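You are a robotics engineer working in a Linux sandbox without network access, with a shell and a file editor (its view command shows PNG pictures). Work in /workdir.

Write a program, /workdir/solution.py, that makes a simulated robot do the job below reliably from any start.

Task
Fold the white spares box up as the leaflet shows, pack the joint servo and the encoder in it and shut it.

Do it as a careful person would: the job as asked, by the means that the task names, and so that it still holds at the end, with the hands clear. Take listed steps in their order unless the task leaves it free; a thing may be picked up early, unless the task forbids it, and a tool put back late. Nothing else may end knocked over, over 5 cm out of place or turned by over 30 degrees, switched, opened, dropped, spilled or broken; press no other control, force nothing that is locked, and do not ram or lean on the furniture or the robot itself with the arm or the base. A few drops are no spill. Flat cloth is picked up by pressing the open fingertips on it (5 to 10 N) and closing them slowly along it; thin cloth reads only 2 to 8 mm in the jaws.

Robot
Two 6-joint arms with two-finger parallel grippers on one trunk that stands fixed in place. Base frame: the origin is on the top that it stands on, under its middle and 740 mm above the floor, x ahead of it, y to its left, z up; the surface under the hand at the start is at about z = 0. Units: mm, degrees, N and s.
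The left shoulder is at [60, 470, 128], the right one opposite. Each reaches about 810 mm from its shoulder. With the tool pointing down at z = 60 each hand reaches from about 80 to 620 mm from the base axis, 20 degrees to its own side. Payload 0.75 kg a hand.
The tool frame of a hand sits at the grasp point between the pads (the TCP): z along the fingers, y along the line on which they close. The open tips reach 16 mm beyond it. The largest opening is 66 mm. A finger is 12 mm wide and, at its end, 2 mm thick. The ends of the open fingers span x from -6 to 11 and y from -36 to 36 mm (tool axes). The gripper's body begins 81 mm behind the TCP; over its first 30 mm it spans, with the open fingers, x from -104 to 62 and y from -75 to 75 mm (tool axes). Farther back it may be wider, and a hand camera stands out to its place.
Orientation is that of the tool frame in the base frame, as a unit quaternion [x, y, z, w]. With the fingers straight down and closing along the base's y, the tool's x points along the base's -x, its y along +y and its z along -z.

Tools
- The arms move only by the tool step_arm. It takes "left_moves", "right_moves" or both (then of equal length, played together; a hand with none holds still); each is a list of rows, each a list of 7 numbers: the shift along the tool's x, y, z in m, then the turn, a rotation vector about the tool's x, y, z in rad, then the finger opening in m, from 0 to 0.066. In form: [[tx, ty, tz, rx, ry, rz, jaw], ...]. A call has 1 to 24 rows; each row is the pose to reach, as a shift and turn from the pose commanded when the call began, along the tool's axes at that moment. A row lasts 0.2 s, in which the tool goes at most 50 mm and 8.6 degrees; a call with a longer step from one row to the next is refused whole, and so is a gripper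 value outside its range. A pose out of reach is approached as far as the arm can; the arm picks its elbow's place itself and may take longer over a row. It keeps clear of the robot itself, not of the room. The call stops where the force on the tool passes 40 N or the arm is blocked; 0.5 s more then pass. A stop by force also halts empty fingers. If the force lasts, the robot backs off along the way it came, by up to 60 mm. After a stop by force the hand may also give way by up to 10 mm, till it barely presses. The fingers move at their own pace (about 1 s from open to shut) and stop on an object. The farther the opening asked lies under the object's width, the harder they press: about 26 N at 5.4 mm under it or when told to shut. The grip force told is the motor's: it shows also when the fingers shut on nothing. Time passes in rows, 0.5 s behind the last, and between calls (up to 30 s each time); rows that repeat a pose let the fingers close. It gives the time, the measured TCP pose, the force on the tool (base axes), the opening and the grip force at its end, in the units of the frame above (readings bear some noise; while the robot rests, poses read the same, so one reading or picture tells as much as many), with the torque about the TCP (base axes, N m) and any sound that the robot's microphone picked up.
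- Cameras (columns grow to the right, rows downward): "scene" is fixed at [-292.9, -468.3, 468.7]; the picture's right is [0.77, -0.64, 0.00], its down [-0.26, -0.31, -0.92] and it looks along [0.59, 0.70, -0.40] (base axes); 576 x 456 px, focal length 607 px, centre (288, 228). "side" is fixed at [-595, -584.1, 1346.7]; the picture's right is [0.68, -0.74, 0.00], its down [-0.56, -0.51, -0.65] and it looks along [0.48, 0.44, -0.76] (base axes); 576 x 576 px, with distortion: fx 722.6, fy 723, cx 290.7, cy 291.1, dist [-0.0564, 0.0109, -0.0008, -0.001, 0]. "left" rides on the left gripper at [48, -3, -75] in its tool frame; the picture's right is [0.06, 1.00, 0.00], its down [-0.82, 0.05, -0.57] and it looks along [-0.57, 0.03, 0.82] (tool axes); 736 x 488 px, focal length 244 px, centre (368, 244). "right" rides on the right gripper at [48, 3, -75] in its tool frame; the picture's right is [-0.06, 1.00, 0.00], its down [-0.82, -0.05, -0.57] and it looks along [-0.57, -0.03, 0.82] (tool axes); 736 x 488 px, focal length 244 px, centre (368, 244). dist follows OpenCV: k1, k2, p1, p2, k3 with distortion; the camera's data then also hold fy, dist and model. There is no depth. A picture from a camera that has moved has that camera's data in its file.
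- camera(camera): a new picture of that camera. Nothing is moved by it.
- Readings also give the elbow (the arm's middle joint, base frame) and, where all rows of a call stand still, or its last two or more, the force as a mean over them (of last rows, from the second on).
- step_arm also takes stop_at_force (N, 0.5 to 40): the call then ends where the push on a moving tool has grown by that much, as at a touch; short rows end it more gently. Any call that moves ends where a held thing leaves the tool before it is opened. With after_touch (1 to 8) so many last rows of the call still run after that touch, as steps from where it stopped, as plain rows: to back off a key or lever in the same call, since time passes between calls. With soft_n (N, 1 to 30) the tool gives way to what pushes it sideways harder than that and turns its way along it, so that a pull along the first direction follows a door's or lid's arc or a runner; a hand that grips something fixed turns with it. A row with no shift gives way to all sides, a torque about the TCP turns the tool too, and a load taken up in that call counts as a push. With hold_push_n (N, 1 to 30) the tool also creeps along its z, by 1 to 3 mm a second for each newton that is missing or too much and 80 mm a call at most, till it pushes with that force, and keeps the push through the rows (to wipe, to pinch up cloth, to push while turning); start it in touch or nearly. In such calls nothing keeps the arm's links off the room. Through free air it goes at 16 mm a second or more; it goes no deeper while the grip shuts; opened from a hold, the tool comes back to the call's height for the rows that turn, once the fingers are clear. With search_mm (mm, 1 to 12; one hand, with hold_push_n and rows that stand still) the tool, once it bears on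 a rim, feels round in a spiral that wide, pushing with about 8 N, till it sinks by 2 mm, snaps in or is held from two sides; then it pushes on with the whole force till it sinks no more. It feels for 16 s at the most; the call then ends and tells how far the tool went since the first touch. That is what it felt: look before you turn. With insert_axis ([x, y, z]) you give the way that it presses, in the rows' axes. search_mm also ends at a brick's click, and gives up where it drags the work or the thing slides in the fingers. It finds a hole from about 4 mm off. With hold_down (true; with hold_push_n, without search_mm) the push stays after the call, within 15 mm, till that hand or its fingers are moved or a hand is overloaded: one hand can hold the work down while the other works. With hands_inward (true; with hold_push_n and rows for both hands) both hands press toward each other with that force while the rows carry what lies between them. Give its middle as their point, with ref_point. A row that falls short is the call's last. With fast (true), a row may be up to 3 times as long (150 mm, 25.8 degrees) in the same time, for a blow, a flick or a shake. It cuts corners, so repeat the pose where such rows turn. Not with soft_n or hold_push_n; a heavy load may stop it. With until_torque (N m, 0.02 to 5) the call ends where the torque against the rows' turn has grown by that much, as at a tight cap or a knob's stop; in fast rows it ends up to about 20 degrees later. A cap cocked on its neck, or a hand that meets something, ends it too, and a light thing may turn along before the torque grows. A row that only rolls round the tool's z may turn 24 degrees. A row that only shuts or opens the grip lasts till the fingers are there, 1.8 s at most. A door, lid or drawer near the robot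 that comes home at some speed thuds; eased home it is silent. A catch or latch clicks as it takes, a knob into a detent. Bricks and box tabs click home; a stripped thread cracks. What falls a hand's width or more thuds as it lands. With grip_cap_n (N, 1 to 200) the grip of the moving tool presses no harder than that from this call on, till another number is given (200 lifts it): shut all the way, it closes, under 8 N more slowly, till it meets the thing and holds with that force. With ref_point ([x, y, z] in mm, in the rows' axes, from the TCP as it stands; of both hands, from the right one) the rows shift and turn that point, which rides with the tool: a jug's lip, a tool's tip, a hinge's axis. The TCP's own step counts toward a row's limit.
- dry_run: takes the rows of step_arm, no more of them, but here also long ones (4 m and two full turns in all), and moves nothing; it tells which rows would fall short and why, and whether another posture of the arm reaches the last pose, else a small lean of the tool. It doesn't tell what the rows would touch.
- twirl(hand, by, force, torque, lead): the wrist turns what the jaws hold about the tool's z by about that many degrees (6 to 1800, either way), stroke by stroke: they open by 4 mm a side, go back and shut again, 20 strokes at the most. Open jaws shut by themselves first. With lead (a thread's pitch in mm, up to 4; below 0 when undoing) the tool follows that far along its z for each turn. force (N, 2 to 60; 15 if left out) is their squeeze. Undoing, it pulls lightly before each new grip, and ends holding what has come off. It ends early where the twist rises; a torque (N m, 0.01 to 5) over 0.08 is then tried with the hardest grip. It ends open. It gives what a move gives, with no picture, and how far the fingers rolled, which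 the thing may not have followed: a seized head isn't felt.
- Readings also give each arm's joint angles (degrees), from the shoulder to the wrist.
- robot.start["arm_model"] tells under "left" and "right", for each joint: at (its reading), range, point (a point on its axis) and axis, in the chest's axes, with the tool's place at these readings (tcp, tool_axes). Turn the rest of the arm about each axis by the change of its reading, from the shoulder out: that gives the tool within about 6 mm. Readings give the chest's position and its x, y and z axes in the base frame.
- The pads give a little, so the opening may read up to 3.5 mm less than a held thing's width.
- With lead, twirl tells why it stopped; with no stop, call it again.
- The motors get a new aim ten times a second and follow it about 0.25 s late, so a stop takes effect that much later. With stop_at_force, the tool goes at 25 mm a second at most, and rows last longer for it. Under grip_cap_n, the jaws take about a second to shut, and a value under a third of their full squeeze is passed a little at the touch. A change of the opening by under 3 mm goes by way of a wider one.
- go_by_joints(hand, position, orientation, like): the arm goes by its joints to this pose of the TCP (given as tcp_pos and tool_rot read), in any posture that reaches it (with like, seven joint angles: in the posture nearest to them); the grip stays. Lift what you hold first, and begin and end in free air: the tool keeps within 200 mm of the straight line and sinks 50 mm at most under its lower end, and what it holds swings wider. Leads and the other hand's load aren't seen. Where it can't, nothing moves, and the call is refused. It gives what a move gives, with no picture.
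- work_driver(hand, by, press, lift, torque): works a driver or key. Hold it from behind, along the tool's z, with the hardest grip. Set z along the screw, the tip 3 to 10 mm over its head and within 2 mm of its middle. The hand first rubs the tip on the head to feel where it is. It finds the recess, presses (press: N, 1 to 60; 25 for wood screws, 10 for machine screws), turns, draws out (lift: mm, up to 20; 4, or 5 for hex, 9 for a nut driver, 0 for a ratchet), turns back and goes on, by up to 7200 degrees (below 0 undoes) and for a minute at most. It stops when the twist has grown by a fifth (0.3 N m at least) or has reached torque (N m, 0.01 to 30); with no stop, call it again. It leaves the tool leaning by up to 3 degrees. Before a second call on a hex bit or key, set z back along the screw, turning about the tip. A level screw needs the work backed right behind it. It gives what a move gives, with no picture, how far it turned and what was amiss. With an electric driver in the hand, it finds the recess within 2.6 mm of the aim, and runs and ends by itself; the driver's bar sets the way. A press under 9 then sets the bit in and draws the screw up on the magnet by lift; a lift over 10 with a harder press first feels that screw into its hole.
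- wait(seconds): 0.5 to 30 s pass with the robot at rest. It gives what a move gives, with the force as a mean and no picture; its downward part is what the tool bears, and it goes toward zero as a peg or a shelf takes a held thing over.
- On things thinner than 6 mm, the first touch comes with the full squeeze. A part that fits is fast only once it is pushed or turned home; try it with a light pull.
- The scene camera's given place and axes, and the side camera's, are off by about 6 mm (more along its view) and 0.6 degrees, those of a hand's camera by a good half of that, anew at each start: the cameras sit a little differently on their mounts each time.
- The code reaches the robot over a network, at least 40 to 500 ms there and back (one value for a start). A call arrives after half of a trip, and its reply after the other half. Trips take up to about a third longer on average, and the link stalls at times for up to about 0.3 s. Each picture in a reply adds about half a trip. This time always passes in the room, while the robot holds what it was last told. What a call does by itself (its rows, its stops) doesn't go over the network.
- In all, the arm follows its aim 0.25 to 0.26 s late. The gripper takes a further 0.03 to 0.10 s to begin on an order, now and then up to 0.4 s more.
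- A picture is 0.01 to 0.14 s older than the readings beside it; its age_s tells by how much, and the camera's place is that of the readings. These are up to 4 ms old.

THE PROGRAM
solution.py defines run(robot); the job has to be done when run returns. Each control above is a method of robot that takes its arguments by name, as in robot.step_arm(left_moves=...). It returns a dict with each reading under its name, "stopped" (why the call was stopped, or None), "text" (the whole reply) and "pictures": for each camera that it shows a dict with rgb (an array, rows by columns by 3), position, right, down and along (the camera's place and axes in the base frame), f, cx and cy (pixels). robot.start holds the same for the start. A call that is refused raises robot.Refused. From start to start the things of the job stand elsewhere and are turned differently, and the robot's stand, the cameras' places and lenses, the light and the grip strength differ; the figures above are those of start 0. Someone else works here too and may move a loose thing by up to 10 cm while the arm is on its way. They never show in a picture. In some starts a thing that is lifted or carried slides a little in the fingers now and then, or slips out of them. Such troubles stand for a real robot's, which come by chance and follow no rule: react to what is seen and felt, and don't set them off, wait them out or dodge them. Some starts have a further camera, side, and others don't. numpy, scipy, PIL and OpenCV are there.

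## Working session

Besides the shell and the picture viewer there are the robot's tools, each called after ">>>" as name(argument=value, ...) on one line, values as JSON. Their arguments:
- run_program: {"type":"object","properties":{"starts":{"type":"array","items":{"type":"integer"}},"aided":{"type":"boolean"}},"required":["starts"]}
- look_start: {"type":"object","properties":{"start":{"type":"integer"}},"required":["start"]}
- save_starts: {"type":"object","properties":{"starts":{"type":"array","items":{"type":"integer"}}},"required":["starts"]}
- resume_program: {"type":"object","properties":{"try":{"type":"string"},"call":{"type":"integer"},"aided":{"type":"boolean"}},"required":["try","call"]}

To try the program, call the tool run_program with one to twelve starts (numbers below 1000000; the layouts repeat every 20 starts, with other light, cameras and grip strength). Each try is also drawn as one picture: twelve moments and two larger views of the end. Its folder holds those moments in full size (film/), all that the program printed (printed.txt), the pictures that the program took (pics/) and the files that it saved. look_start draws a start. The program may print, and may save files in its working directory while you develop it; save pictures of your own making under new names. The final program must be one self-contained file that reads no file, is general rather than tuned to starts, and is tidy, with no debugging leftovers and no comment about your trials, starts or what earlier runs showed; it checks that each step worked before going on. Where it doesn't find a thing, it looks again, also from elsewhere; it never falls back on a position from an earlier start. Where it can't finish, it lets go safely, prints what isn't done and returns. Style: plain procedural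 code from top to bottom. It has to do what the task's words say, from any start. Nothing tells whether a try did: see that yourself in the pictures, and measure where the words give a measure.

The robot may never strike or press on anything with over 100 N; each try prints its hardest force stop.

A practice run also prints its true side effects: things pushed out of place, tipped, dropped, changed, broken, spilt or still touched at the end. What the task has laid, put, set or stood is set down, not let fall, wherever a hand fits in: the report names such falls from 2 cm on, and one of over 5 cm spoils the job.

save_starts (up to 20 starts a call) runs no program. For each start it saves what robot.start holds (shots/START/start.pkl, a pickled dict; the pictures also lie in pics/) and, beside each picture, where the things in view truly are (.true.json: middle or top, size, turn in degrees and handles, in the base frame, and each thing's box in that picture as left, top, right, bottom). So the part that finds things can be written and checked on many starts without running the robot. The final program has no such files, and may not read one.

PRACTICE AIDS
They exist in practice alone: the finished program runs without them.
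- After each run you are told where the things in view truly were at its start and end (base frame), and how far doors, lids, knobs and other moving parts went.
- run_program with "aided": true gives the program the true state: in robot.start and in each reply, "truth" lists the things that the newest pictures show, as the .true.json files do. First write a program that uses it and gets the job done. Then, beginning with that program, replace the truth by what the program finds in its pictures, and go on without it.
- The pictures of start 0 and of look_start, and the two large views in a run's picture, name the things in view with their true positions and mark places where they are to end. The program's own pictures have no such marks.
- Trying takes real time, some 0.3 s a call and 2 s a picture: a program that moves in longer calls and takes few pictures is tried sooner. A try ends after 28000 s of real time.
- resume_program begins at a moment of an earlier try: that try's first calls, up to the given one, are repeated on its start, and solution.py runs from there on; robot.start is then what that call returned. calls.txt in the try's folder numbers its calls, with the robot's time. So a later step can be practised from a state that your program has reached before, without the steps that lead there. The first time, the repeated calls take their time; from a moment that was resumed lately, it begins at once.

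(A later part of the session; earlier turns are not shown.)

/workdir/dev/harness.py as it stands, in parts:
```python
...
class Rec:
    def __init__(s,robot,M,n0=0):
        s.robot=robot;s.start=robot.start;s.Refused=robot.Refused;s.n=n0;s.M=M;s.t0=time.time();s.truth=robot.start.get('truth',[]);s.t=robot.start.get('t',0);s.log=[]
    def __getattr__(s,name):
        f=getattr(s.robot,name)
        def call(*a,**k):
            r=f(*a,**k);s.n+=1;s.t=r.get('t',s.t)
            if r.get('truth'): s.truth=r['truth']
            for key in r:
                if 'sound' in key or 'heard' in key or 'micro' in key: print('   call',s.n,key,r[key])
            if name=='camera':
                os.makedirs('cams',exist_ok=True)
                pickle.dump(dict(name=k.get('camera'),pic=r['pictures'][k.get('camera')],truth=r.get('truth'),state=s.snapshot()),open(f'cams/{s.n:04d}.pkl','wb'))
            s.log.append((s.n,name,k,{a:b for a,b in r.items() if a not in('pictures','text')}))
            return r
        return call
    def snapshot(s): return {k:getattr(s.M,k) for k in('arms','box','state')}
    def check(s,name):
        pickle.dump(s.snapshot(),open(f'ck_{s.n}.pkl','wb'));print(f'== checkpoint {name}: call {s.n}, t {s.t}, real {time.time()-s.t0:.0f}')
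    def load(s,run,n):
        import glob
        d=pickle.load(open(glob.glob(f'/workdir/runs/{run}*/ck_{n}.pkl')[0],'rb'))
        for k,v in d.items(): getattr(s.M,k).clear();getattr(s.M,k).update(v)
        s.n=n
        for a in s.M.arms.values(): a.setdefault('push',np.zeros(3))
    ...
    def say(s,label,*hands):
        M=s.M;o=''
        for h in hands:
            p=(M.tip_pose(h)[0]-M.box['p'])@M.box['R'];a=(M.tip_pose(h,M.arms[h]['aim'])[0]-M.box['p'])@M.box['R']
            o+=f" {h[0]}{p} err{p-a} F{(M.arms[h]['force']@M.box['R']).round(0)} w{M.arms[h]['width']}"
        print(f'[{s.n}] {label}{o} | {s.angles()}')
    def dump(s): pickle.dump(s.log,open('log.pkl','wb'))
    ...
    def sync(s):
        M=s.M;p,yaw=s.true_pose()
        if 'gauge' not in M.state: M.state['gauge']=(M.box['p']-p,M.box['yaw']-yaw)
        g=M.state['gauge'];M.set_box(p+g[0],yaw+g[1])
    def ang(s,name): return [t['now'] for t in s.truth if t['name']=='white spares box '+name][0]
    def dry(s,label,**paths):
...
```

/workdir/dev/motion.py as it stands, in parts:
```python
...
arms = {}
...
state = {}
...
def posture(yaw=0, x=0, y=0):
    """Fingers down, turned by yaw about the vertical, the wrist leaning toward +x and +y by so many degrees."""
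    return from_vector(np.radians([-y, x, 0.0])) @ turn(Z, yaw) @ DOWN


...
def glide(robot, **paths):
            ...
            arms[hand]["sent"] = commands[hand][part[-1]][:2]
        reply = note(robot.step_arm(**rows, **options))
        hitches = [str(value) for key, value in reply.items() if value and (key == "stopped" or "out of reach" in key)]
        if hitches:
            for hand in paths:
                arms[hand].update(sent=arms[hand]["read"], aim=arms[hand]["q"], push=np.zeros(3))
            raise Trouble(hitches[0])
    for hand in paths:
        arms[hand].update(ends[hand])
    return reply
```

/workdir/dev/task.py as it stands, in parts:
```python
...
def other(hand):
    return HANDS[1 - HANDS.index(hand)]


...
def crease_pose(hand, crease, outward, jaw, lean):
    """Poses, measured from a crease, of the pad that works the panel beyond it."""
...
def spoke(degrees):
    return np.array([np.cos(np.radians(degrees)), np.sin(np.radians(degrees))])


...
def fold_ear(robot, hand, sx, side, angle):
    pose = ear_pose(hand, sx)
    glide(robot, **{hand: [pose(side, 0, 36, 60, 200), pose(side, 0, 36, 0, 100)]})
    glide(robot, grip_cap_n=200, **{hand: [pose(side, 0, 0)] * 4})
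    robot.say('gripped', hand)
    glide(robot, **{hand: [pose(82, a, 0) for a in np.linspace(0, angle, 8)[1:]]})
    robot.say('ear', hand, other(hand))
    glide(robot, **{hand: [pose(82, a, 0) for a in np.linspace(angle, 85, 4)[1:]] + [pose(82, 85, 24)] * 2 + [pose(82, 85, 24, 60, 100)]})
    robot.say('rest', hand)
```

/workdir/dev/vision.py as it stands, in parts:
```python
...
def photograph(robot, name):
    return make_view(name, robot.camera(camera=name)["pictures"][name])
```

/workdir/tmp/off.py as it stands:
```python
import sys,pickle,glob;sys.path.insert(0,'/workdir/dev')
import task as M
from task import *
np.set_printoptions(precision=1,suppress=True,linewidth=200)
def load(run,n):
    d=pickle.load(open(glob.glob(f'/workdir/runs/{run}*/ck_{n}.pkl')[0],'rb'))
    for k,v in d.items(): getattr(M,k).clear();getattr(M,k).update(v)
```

```bash
cd /workdir; python3 - <<'EOF'
s=open('dev/motion.py').read()
s=s.replace('''        arms[hand].update(ends[hand])
    return reply''','''        arms[hand].update(ends[hand])
    robot.mark()
    return reply''')
open('dev/motion.py','w').write(s)
s=open('dev/harness.py').read()
s=s.replace("    def snapshot(s): return {k:getattr(s.M,k) for k in('arms','box','state')}",
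"""    def snapshot(s): return {'arms':s.M.arms,'box':s.M.box,'state':{k:v for k,v in s.M.state.items() if k!='groups'}}
    def mark(s):
        s.marks[s.n]=pickle.dumps(s.snapshot());pickle.dump(s.marks,open('marks.pkl','wb'))""")
s=s.replace("s.log=[]\n","s.log=[];s.marks={};s.known={t['name']:t for t in s.truth}\n",1)
s=s.replace("if r.get('truth'): s.truth=r['truth']","if r.get('truth'): s.truth=r['truth'];s.known.update({t['name']:t for t in s.truth})")
s=s.replace("""        pickle.dump(s.snapshot(),open(f'ck_{s.n}.pkl','wb'));print""","""        s.mark();print""")
s=s.replace("""        d=pickle.load(open(glob.glob(f'/workdir/runs/{run}*/ck_{n}.pkl')[0],'rb'))
""","""        f=glob.glob(f'/workdir/runs/{run}*/ck_{n}.pkl')
        d=pickle.load(open(f[0],'rb')) if f else pickle.loads(pickle.load(open(glob.glob(f'/workdir/runs/{run}*/marks.pkl')[0],'rb'))[n])
""")
s=s.replace("return [t['now'] for t in s.truth if t['name']=='white spares box '+name][0]","return s.known['white spares box '+name]['now']")
s=s.replace("    def __getattr__(s,name):\n","    def __getattr__(s,name):\n",1)
open('dev/harness.py','w').write(s)
s=open('tmp/off.py').read()
s=s.replace("""    d=pickle.load(open(glob.glob(f'/workdir/runs/{run}*/ck_{n}.pkl')[0],'rb'))
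""","""    f=glob.glob(f'/workdir/runs/{run}*/ck_{n}.pkl')
    d=pickle.load(open(f[0],'rb')) if f else pickle.loads(pickle.load(open(glob.glob(f'/workdir/runs/{run}*/marks.pkl')[0],'rb'))[n])
""")
open('tmp/off.py','w').write(s)
s=open('dev/task.py').read()
s=s.replace("    robot.say('gripped', hand)\n","").replace("    robot.say('ear', hand, other(hand))\n","")
open('dev/task.py','w').write(s)
EOF
```

```text
(no output)
```

>>> resume_program(try="033_start11", call=70, aided=true)

```text
start 11: the program ran to its end; ended at 304 s after 42 calls; force stops 0; side effects: spares box is still touched; picture: runs/034_start11/film.png
truly, at the start (base frame, mm): white spares box middle [225.0, 24.0, 2.0], turned 18.0 degrees; joint servo middle [158.0, -214.0, 10.0], turned -31.0 degrees; white spares box inside top [225.0, 25.0, 3.0], turned 18.0 degrees; encoder middle [461.0, -129.0, 10.0], turned -26.0 degrees; white spares box right side middle [322.0, 55.0, 2.0], turned to -0.0 degrees (shut 90.0, open 0.0); white spares box right front ear middle [354.0, -48.0, 2.0], turned to -0.0 degrees (shut 90.0, open 0.0); white spares box right back ear middle [289.0, 155.0, 2.0], turned to 0.0 degrees (shut 90.0, open 0.0); white spares box front wall middle [258.0, -77.0, 2.0], turned to -0.0 degrees (shut 90.0, open 0.0); white spares box wall top middle [266.0, -104.0, 2.0], turned to -0.0 degrees (shut 90.0, open 0.0); white spares box back wall middle [193.0, 125.0, 2.0], turned to -0.0 degrees (shut 90.0, open 0.0); white spares box inner wall middle [275.0, -130.0, 2.0], turned to 0.0 degrees (shut 90.0, open 0.0); leaflet middle [607.0, 26.0, 133.0], turned -90.0 degrees; red patch lead middle [317.0, -291.0, 3.0]; white spares box left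 side middle [129.0, -7.0, 2.0], turned to -0.0 degrees (shut 90.0, open 0.0); white spares box right lid wing middle [248.0, 252.0, 2.0], turned to 0.0 degrees (shut 90.0, open 0.0); white spares box left front ear middle [162.0, -109.0, 2.0], turned to -0.0 degrees (shut 90.0, open 0.0)
truly, at the end (base frame, mm): white spares box middle [211.0, 43.0, 2.0], turned 6.0 degrees; joint servo middle [158.0, -214.0, 10.0], turned -31.0 degrees; white spares box inside top [211.0, 45.0, 3.0], turned 6.0 degrees; encoder middle [461.0, -129.0, 10.0], turned -26.0 degrees; white spares box left side middle [131.0, 35.0, 26.0], turned to 80.9 degrees (shut 90.0, open 0.0); white spares box right side middle [294.0, 52.0, 25.0], turned to 75.2 degrees (shut 90.0, open 0.0); white spares box left back ear middle [149.0, 121.0, 30.0], turned to 78.5 degrees (shut 90.0, open 0.0); white spares box right back ear middle [259.0, 132.0, 32.0], turned to 78.6 degrees (shut 90.0, open 0.0); white spares box back wall middle [200.0, 149.0, 2.0], turned to 0.1 degrees (shut 90.0, open 0.0); white spares box left front ear middle [169.0, -46.0, 30.0], turned to 78.2 degrees (shut 90.0, open 0.0); white spares box right front ear middle [275.0, -34.0, 33.0], turned to 78.6 degrees (shut 90.0, open 0.0); white spares box front wall middle [223.0, -62.0, 2.0], turned to 0.7 degrees (shut 90.0, open 0.0); white spares box inner wall middle [229.0, -118.0, 2.0], turned to -0.5 degrees (shut 90.0, open 0.0); white spares box wall top middle [226.0, -90.0, 2.0], turned to -0.5 degrees (shut 90.0, open 0.0); white spares box lid middle [189.0, 249.0, 2.0], turned to -0.1 degrees (shut 90.0, open 0.0); white spares box right lid wing middle [279.0, 262.0, 2.0], turned to 0.6 degrees (shut 90.0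, open 0.0)
truly, parts that move: white spares box right side turns from 90 (shut) to 0 (open) degrees: -0 at the start, -0 to 81 on the way, 75.2 at the end; white spares box right front ear turns from 90 (shut) to 0 (open) degrees: -0 at the start, -1.4 to 149.9 on the way, 78.6 at the end; white spares box right back ear turns from 90 (shut) to 0 (open) degrees: 0 at the start, -1.2 to 150 on the way, 78.6 at the end; white spares box front wall turns from 90 (shut) to 0 (open) degrees: -0 at the start, -0.1 to 0.7 on the way, 0.7 at the end; white spares box wall top turns from 90 (shut) to 0 (open) degrees: -0 at the start, -0.5 to 13.7 on the way, -0.5 at the end; white spares box back wall turns from 90 (shut) to 0 (open) degrees: -0 at the start, -0.1 to 0.1 on the way, 0.1 at the end; white spares box inner wall turns from 90 (shut) to 0 (open) degrees: 0 at the start, -0.5 to 14.9 on the way, -0.5 at the end; white spares box left side turns from 90 (shut) to 0 (open) degrees: -0 at the start, -0 to 82.6 on the way, 80.9 at the end
[77] rest l[48.8 81.1 92.7] err[-0.4  0.9 -0.5] F[-2.  3. -3.] w24.1 | box[210, 40, 2],6,t0 RBE=79 LS=80 RS=75 LFE=-1 LBE=-1
[82] rest l[-48.1  81.2  93. ] err[ 1.   1.  -0.2] F[-0.  3. -2.] w24.3 | box[210, 40, 2],6,t0 LBE=79 LS=81 RS=75 LFE=-1 RBE=79
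[90] rest r[ 48.6 -82.4  94.4] err[-0.6  0.7  1.2] F[-2. -1. -3.] w24.1 | box[210, 40, 2],6,t0 LBE=78 RBE=79 RFE=79 RS=75 LS=81
[95] rest r[-49.7 -84.   94.7] err[-0.6 -0.8  1.5] F[-1. -1. -1.] w24.0 | box[210, 40, 2],6,t0 LBE=78 RBE=79 LFE=78 LS=81 RFE=79
== checkpoint ears: call 96, t 262.5, real 142
== checkpoint held: call 98, t 271.8, real 151
[101] raised r[   1.4 -143.4   27.7] err[ 1.4  2.  -1.8] F[ -2. -17.   4.] w66.6 | box[211, 43, 1],6,t0 IW=15 WT=14 RFE=79 LS=81 RS=75 LFE=78 LBE=78 RBE=79
    radius 47.9 angle 31.2
[102] rest | box[211, 43, 1],6,t0 LS=81 RS=75 LBE=78 RBE=79 RFE=79 LFE=78
[105] raised r[  -0.1 -145.4   36. ] err[-0.1 11.   3.1] F[2. 4. 0.] w30.2 | box[211, 43, 1],6,t0 LS=81 RS=75 LBE=78 RFE=79 RBE=79 LFE=78
    radius 45.8 angle 57.4
== checkpoint raised: call 105, t 289.1, real 176
[106] (75, 45) r[  -0.1 -138.4   51.2] err[-0.1  4.9  3.6] F[3. 3. 1.] w30.2 | box[211, 43, 2],6,t0 LS=81 RS=75 LBE=78 RFE=79 RBE=79 LFE=78
[107] (55, 62) r[   0.6 -118.3   68.4] err[0.6 5.1 3.8] F[ 0.  1. -0.] w30.2 | box[211, 43, 2],6,t0 RFE=79 LS=81 RS=75 LBE=78 LFE=78 RBE=79
[108] (35, 72) r[ -0.3 -99.7  79. ] err[-0.3  3.6  4.4] F[ 1.  0. -0.] w30.2 | box[211, 43, 2],6,t0 LS=81 RS=75 RFE=79 LBE=78 LFE=78 RBE=79
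[109] (15, 78) r[ -1.  -79.2  84.6] err[-1.   4.1  4. ] F[ 0. -0.  0.] w30.2 | box[211, 43, 2],6,t0 LS=81 RS=75 RFE=79 LBE=78 RBE=79 LFE=78
[110] (-5, 80) r[  0.3 -58.9  86.9] err[0.3 4.5 4.3] F[ 1.  2. -0.] w30.2 | box[211, 43, 2],6,t0 LS=81 RS=75 LBE=78 RBE=79 RFE=79 LFE=78
[111] (-20, 78) r[  1.8 -49.7  86.2] err[ 1.8 -1.4  5.6] F[ -6. -21.  -2.] w26.9 | box[211, 43, 1],6,t0 LS=81 RS=75 LBE=78 RBE=79 RFE=79 LFE=78
[112] rest r[   0.6 -147.9  133.2] err[0.6 0.5 0.6] F[3. 4. 1.] w30.1 | box[211, 43, 2],6,t0 LS=81 RS=75 LBE=78 RBE=79 LFE=78 RFE=79
== checkpoint curled: call 112, t 303.9, real 198
```

```bash
cd /workdir
cat > solution.py <<'EOF'
import sys; sys.path.insert(0,'/workdir/dev')
import task as M
from task import *
from harness import Rec
def run(robot):
    robot=Rec(robot,M); robot.load('034',96); robot.sync()
    c,u=np.array([0,-135.6]),(0,-1);width=50.3
    H=lambda z,speed=30,push=(0,0,0):at(0,30,z,posture(0,0,35),0,speed,0,push)
    pose=crease_pose('right',c,u,66,-5)
    glide(robot,right=[pose(57,90,speed=200)],left=[H(100,150)])
    photograph(robot,'scene');photograph(robot,'right')
    glide(robot,left=[H(16,100),H(4),H(4,push=(0,-5,-19))])
    robot.check('held')
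    glide(robot,right=[pose(width + 7, 14, speed=120), pose(width + 7, 0, speed=30), pose(width + 7, 0, (0,-8))])
    glide(robot,right=[pose(width,0,(-12,-4),15)]);robot.say('pull','right','left')
    for a in (15,30,45,60):
        glide(robot,right=[pose(*(width * spoke(a)), -11 * spoke(a) + 4 * spoke(a + 90), 20)]);robot.say(str(a),'right')
    glide(robot,right=[pose(*width*spoke(40)),pose(57,30)]);robot.say('rest','right','left')
    robot.check('started')
    pose=crease_pose('right',np.array([0,-83.1]),u,30,-10)
    glide(robot,right=[pose(110,2),pose(100,2,(-5,0),20)]);robot.say('in','right')
    for out,z in ((90,20),(75,40),(55,58),(35,70),(15,76),(-5,78),(-20,76)):
        glide(robot,right=[pose(out,z,(-3,1))]);robot.say(str((out,z)),'right')
    glide(robot,right=[pose(15,76),pose(70,66),pose(90,130)]);robot.say('rest','right','left')
    robot.check('curled')
    robot.dump()
EOF
```

```text
(no output)
```

>>> resume_program(try="034_start11", call=96, aided=true)

```text
start 11: the program ran to its end; ended at 308 s after 21 calls; force stops 0; side effects: spares box is still touched; picture: runs/035_start11/film.png
truly, at the start (base frame, mm): white spares box middle [225.0, 24.0, 2.0], turned 18.0 degrees; joint servo middle [158.0, -214.0, 10.0], turned -31.0 degrees; white spares box inside top [225.0, 25.0, 3.0], turned 18.0 degrees; encoder middle [461.0, -129.0, 10.0], turned -26.0 degrees; white spares box right side middle [322.0, 55.0, 2.0], turned to -0.0 degrees (shut 90.0, open 0.0); white spares box right front ear middle [354.0, -48.0, 2.0], turned to -0.0 degrees (shut 90.0, open 0.0); white spares box right back ear middle [289.0, 155.0, 2.0], turned to 0.0 degrees (shut 90.0, open 0.0); white spares box front wall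 middle [258.0, -77.0, 2.0], turned to -0.0 degrees (shut 90.0, open 0.0); white spares box wall top middle [266.0, -104.0, 2.0], turned to -0.0 degrees (shut 90.0, open 0.0); white spares box back wall middle [193.0, 125.0, 2.0], turned to -0.0 degrees (shut 90.0, open 0.0); white spares box inner wall middle [275.0, -130.0, 2.0], turned to 0.0 degrees (shut 90.0, open 0.0); leaflet middle [607.0, 26.0, 133.0], turned -90.0 degrees; red patch lead middle [317.0, -291.0, 3.0]; white spares box left side middle [129.0, -7.0, 2.0], turned to -0.0 degrees (shut 90.0, open 0.0); white spares box right lid wing middle [248.0, 252.0, 2.0], turned to 0.0 degrees (shut 90.0, open 0.0); white spares box left front ear middle [162.0, -109.0, 2.0], turned to -0.0 degrees (shut 90.0, open 0.0)
truly, at the end (base frame, mm): white spares box middle [212.0, 41.0, 2.0], turned 6.0 degrees; joint servo middle [158.0, -214.0, 10.0], turned -31.0 degrees; white spares box inside top [212.0, 42.0, 3.0], turned 6.0 degrees; encoder middle [461.0, -129.0, 10.0], turned -26.0 degrees; white spares box back wall middle [201.0, 146.0, 2.0], turned to 0.2 degrees (shut 90.0, open 0.0); white spares box right back ear middle [261.0, 130.0, 33.0], turned to 78.2 degrees (shut 90.0, open 0.0); white spares box left back ear middle [148.0, 118.0, 31.0], turned to 78.4 degrees (shut 90.0, open 0.0); white spares box right side middle [296.0, 50.0, 25.0], turned to 72.7 degrees (shut 90.0, open 0.0); white spares box inner wall middle [226.0, -89.0, 63.0], turned to 26.8 degrees (shut 90.0, open 0.0); white spares box left side middle [131.0, 32.0, 26.0], turned to 77.3 degrees (shut 90.0, open 0.0); white spares box wall top middle [225.0, -79.0, 38.0], turned to 1.4 degrees (shut 90.0, open 0.0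); white spares box right front ear middle [277.0, -37.0, 33.0], turned to 78.3 degrees (shut 90.0, open 0.0); white spares box left front ear middle [168.0, -49.0, 32.0], turned to 77.9 degrees (shut 90.0, open 0.0); white spares box front wall middle [223.0, -58.0, 18.0], turned to 43.1 degrees (shut 90.0, open 0.0); white spares box lid middle [190.0, 247.0, 2.0], turned to -0.1 degrees (shut 90.0, open 0.0); white spares box right lid wing middle [280.0, 260.0, 2.0], turned to 0.6 degrees (shut 90.0, open 0.0)
truly, parts that move: white spares box right side turns from 90 (shut) to 0 (open) degrees: -0 at the start, -0 to 80.9 on the way, 72.7 at the end; white spares box right front ear turns from 90 (shut) to 0 (open) degrees: -0 at the start, -0.7 to 149.2 on the way, 78.3 at the end; white spares box right back ear turns from 90 (shut) to 0 (open) degrees: 0 at the start, -1.2 to 149 on the way, 78.2 at the end; white spares box front wall turns from 90 (shut) to 0 (open) degrees: -0 at the start, -0.1 to 87.7 on the way, 43.1 at the end; white spares box wall top turns from 90 (shut) to 0 (open) degrees: -0 at the start, -1.2 to 13.2 on the way, 1.4 at the end; white spares box back wall turns from 90 (shut) to 0 (open) degrees: -0 at the start, -0.1 to 0.2 on the way, 0.2 at the end; white spares box inner wall turns from 90 (shut) to 0 (open) degrees: 0 at the start, -0.1 to 52.7 on the way, 26.8 at the end; white spares box left side turns from 90 (shut) to 0 (open) degrees: -0 at the start, -0 to 82.5 on the way, 77.3 at the end
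 F[ -7. -23.   6.] w66.0 l[ 1.7 30.1  2.9] err[ 1.7  0.1 -1.1] F[ 0.  9. 20.] w0.0 | box[212, 40, 1],6,t0 RBE=78 LBE=78 RFE=78 LFE=78 RS=75 LS=81
[104] 15 r[   0.4 -151.8    9. ] err[ 0.4 -0.5 -6.9] F[ -3. -20.  -5.] w66.0 | box[212, 41, 1],6,t0 FW=3 RBE=78 LBE=78 RFE=78 LFE=78 RS=75 LS=81
[105] 30 r[   0.7 -148.    23.5] err[ 0.7 -1.7 -4.6] F[ -2. -17.   2.] w66.0 | box[212, 41, 1],6,t0 IW=13 WT=12 RBE=78 LBE=78 RFE=78 LFE=78 RS=75 LS=81
[106] 45 r[   1.2 -133.8   38. ] err[ 1.2  4.5 -0.4] F[ -2. -11.   2.] w65.9 | box[213, 41, 1],6,t0 IW=40 WT=13 RBE=78 LBE=78 RFE=78 LFE=78 RS=75 LS=81
[107] 60 r[  -0.2 -122.    44.9] err[-0.2  5.9 -1.5] F[-2. -8. -0.] w65.9 | box[213, 41, 1],6,t0 IW=53 WT=12 FW=4 RBE=78 RFE=78 LBE=78 LFE=78 RS=75 LS=81
[108] rest r[   0.1 -160.1   32.5] err[ 0.1 -0.4 -0.4] F[ 1. -0. -2.] w65.9 l[ 2.2 30.9  2.8] err[ 2.2  0.9 -1.2] F[ 2.  5. 16.] w0.0 | box[213, 41, 2],6,t0 IW=25 WT=1 RBE=78 LBE=78 RS=75 RFE=78 LS=81 LFE=78
== checkpoint started: call 108, t 288.4, real 44
[109] in r[   1.7 -164.6    7. ] err[1.7 3.7 2.4] F[-0. -4.  1.] w30.9 | box[213, 41, 2],6,t0 IW=19 WT=-1 RBE=78 LBE=78 RS=75 LS=81 RFE=78 LFE=78
[110] (90, 20) r[   1.5 -156.6   24.7] err[1.5 1.7 2.1] F[-2. -3. -1.] w30.6 | box[213, 41, 1],6,t0 IW=34 WT=4 FW=2 RBE=78 LBE=78 RS=75 RFE=78 LFE=78 LS=81
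[111] (75, 40) r[   1.2 -141.4   44.5] err[1.2 1.9 1.9] F[1. 0. 0.] w30.6 | box[212, 41, 1],6,t0 IW=44 WT=9 FW=10 RBE=78 LBE=78 RFE=78 LFE=78 RS=75 LS=81
[112] (55, 58) r[   1.1 -121.3   63. ] err[1.1 2.  2.4] F[ 0. -3. -3.] w30.6 | box[212, 41, 1],6,t0 IW=49 WT=12 RBE=78 FW=24 LBE=78 RFE=78 LFE=78 RS=75 LS=81
[113] (35, 70) r[  0.7 -99.3  76. ] err[0.7 4.  3.4] F[ 1. -1.  1.] w30.6 | box[212, 41, 1],6,t0 IW=52 WT=12 RBE=78 LBE=78 FW=42 RFE=78 LFE=78 RS=75 LS=81
[114] (15, 76) r[  0.9 -78.8  84. ] err[0.9 4.5 5.4] F[-0. -1.  0.] w30.5 | box[212, 41, 2],6,t0 IW=49 WT=11 RBE=78 LBE=78 FW=60 RFE=79 LFE=81 RS=74 LS=78
[115] (-5, 78) r[  1.  -60.   86.5] err[1.  3.3 5.9] F[-1. -3.  1.] w30.5 | box[212, 41, 1],6,t0 IW=43 WT=9 RBE=78 LBE=78 FW=76 RFE=84 RS=73 LFE=86 LS=77
[116] (-20, 76) r[  0.5 -44.8  84.4] err[0.5 3.5 5.8] F[-2. -7. -3.] w30.2 | box[212, 41, 1],6,t0 IW=42 WT=8 RBE=78 LBE=78 FW=88 RFE=90 RS=73 LFE=89 LS=77
[117] rest r[   0.6 -157.4  133.4] err[0.6 0.9 0.8] F[-1. -0. -2.] w29.8 l[ 1.9 30.6  2.7] err[ 1.9  0.6 -1.3] F[ 1.  4. 17.] w0.0 | box[212, 41, 2],6,t0 RBE=78 LBE=78 RS=73 IW=27 LS=77 WT=1 RFE=78 LFE=78 FW=43
== checkpoint curled: call 117, t 307.9, real 79
```

```bash
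cd /workdir; ls dev tmp runs | head -120
```

```text
dev:
__pycache__
clear.py
harness.py
motion.py
t_track.py
task.py
vision.py

runs:
002_start0
003_start13
004_start13
005_start9
006_start11
007_start11
008_start11
008_start14
008_start8
009_start11
010_start11
011_start11
012_start11
013_start11
014_start11
015_start11
016_start11
017_start11
018_start11
019_start11
020_start11
021_start11
022_start11
023_start11
024_start11
025_start11
026_start11
027_start11
028_start11
029_start11
030_start11
031_start11
032_start11
033_start11
034_start11
035_start11

tmp:
c1.py
cal.py
cal2.py
fing.py
kin.py
m1.png
m2.png
mont.py
mos.png
mos.py
mos2.py
off.py
poses.pkl
poses2.pkl
segs.pkl
t1.py
t2.py
t3.py
t4.py
t5.py
truths.py
```

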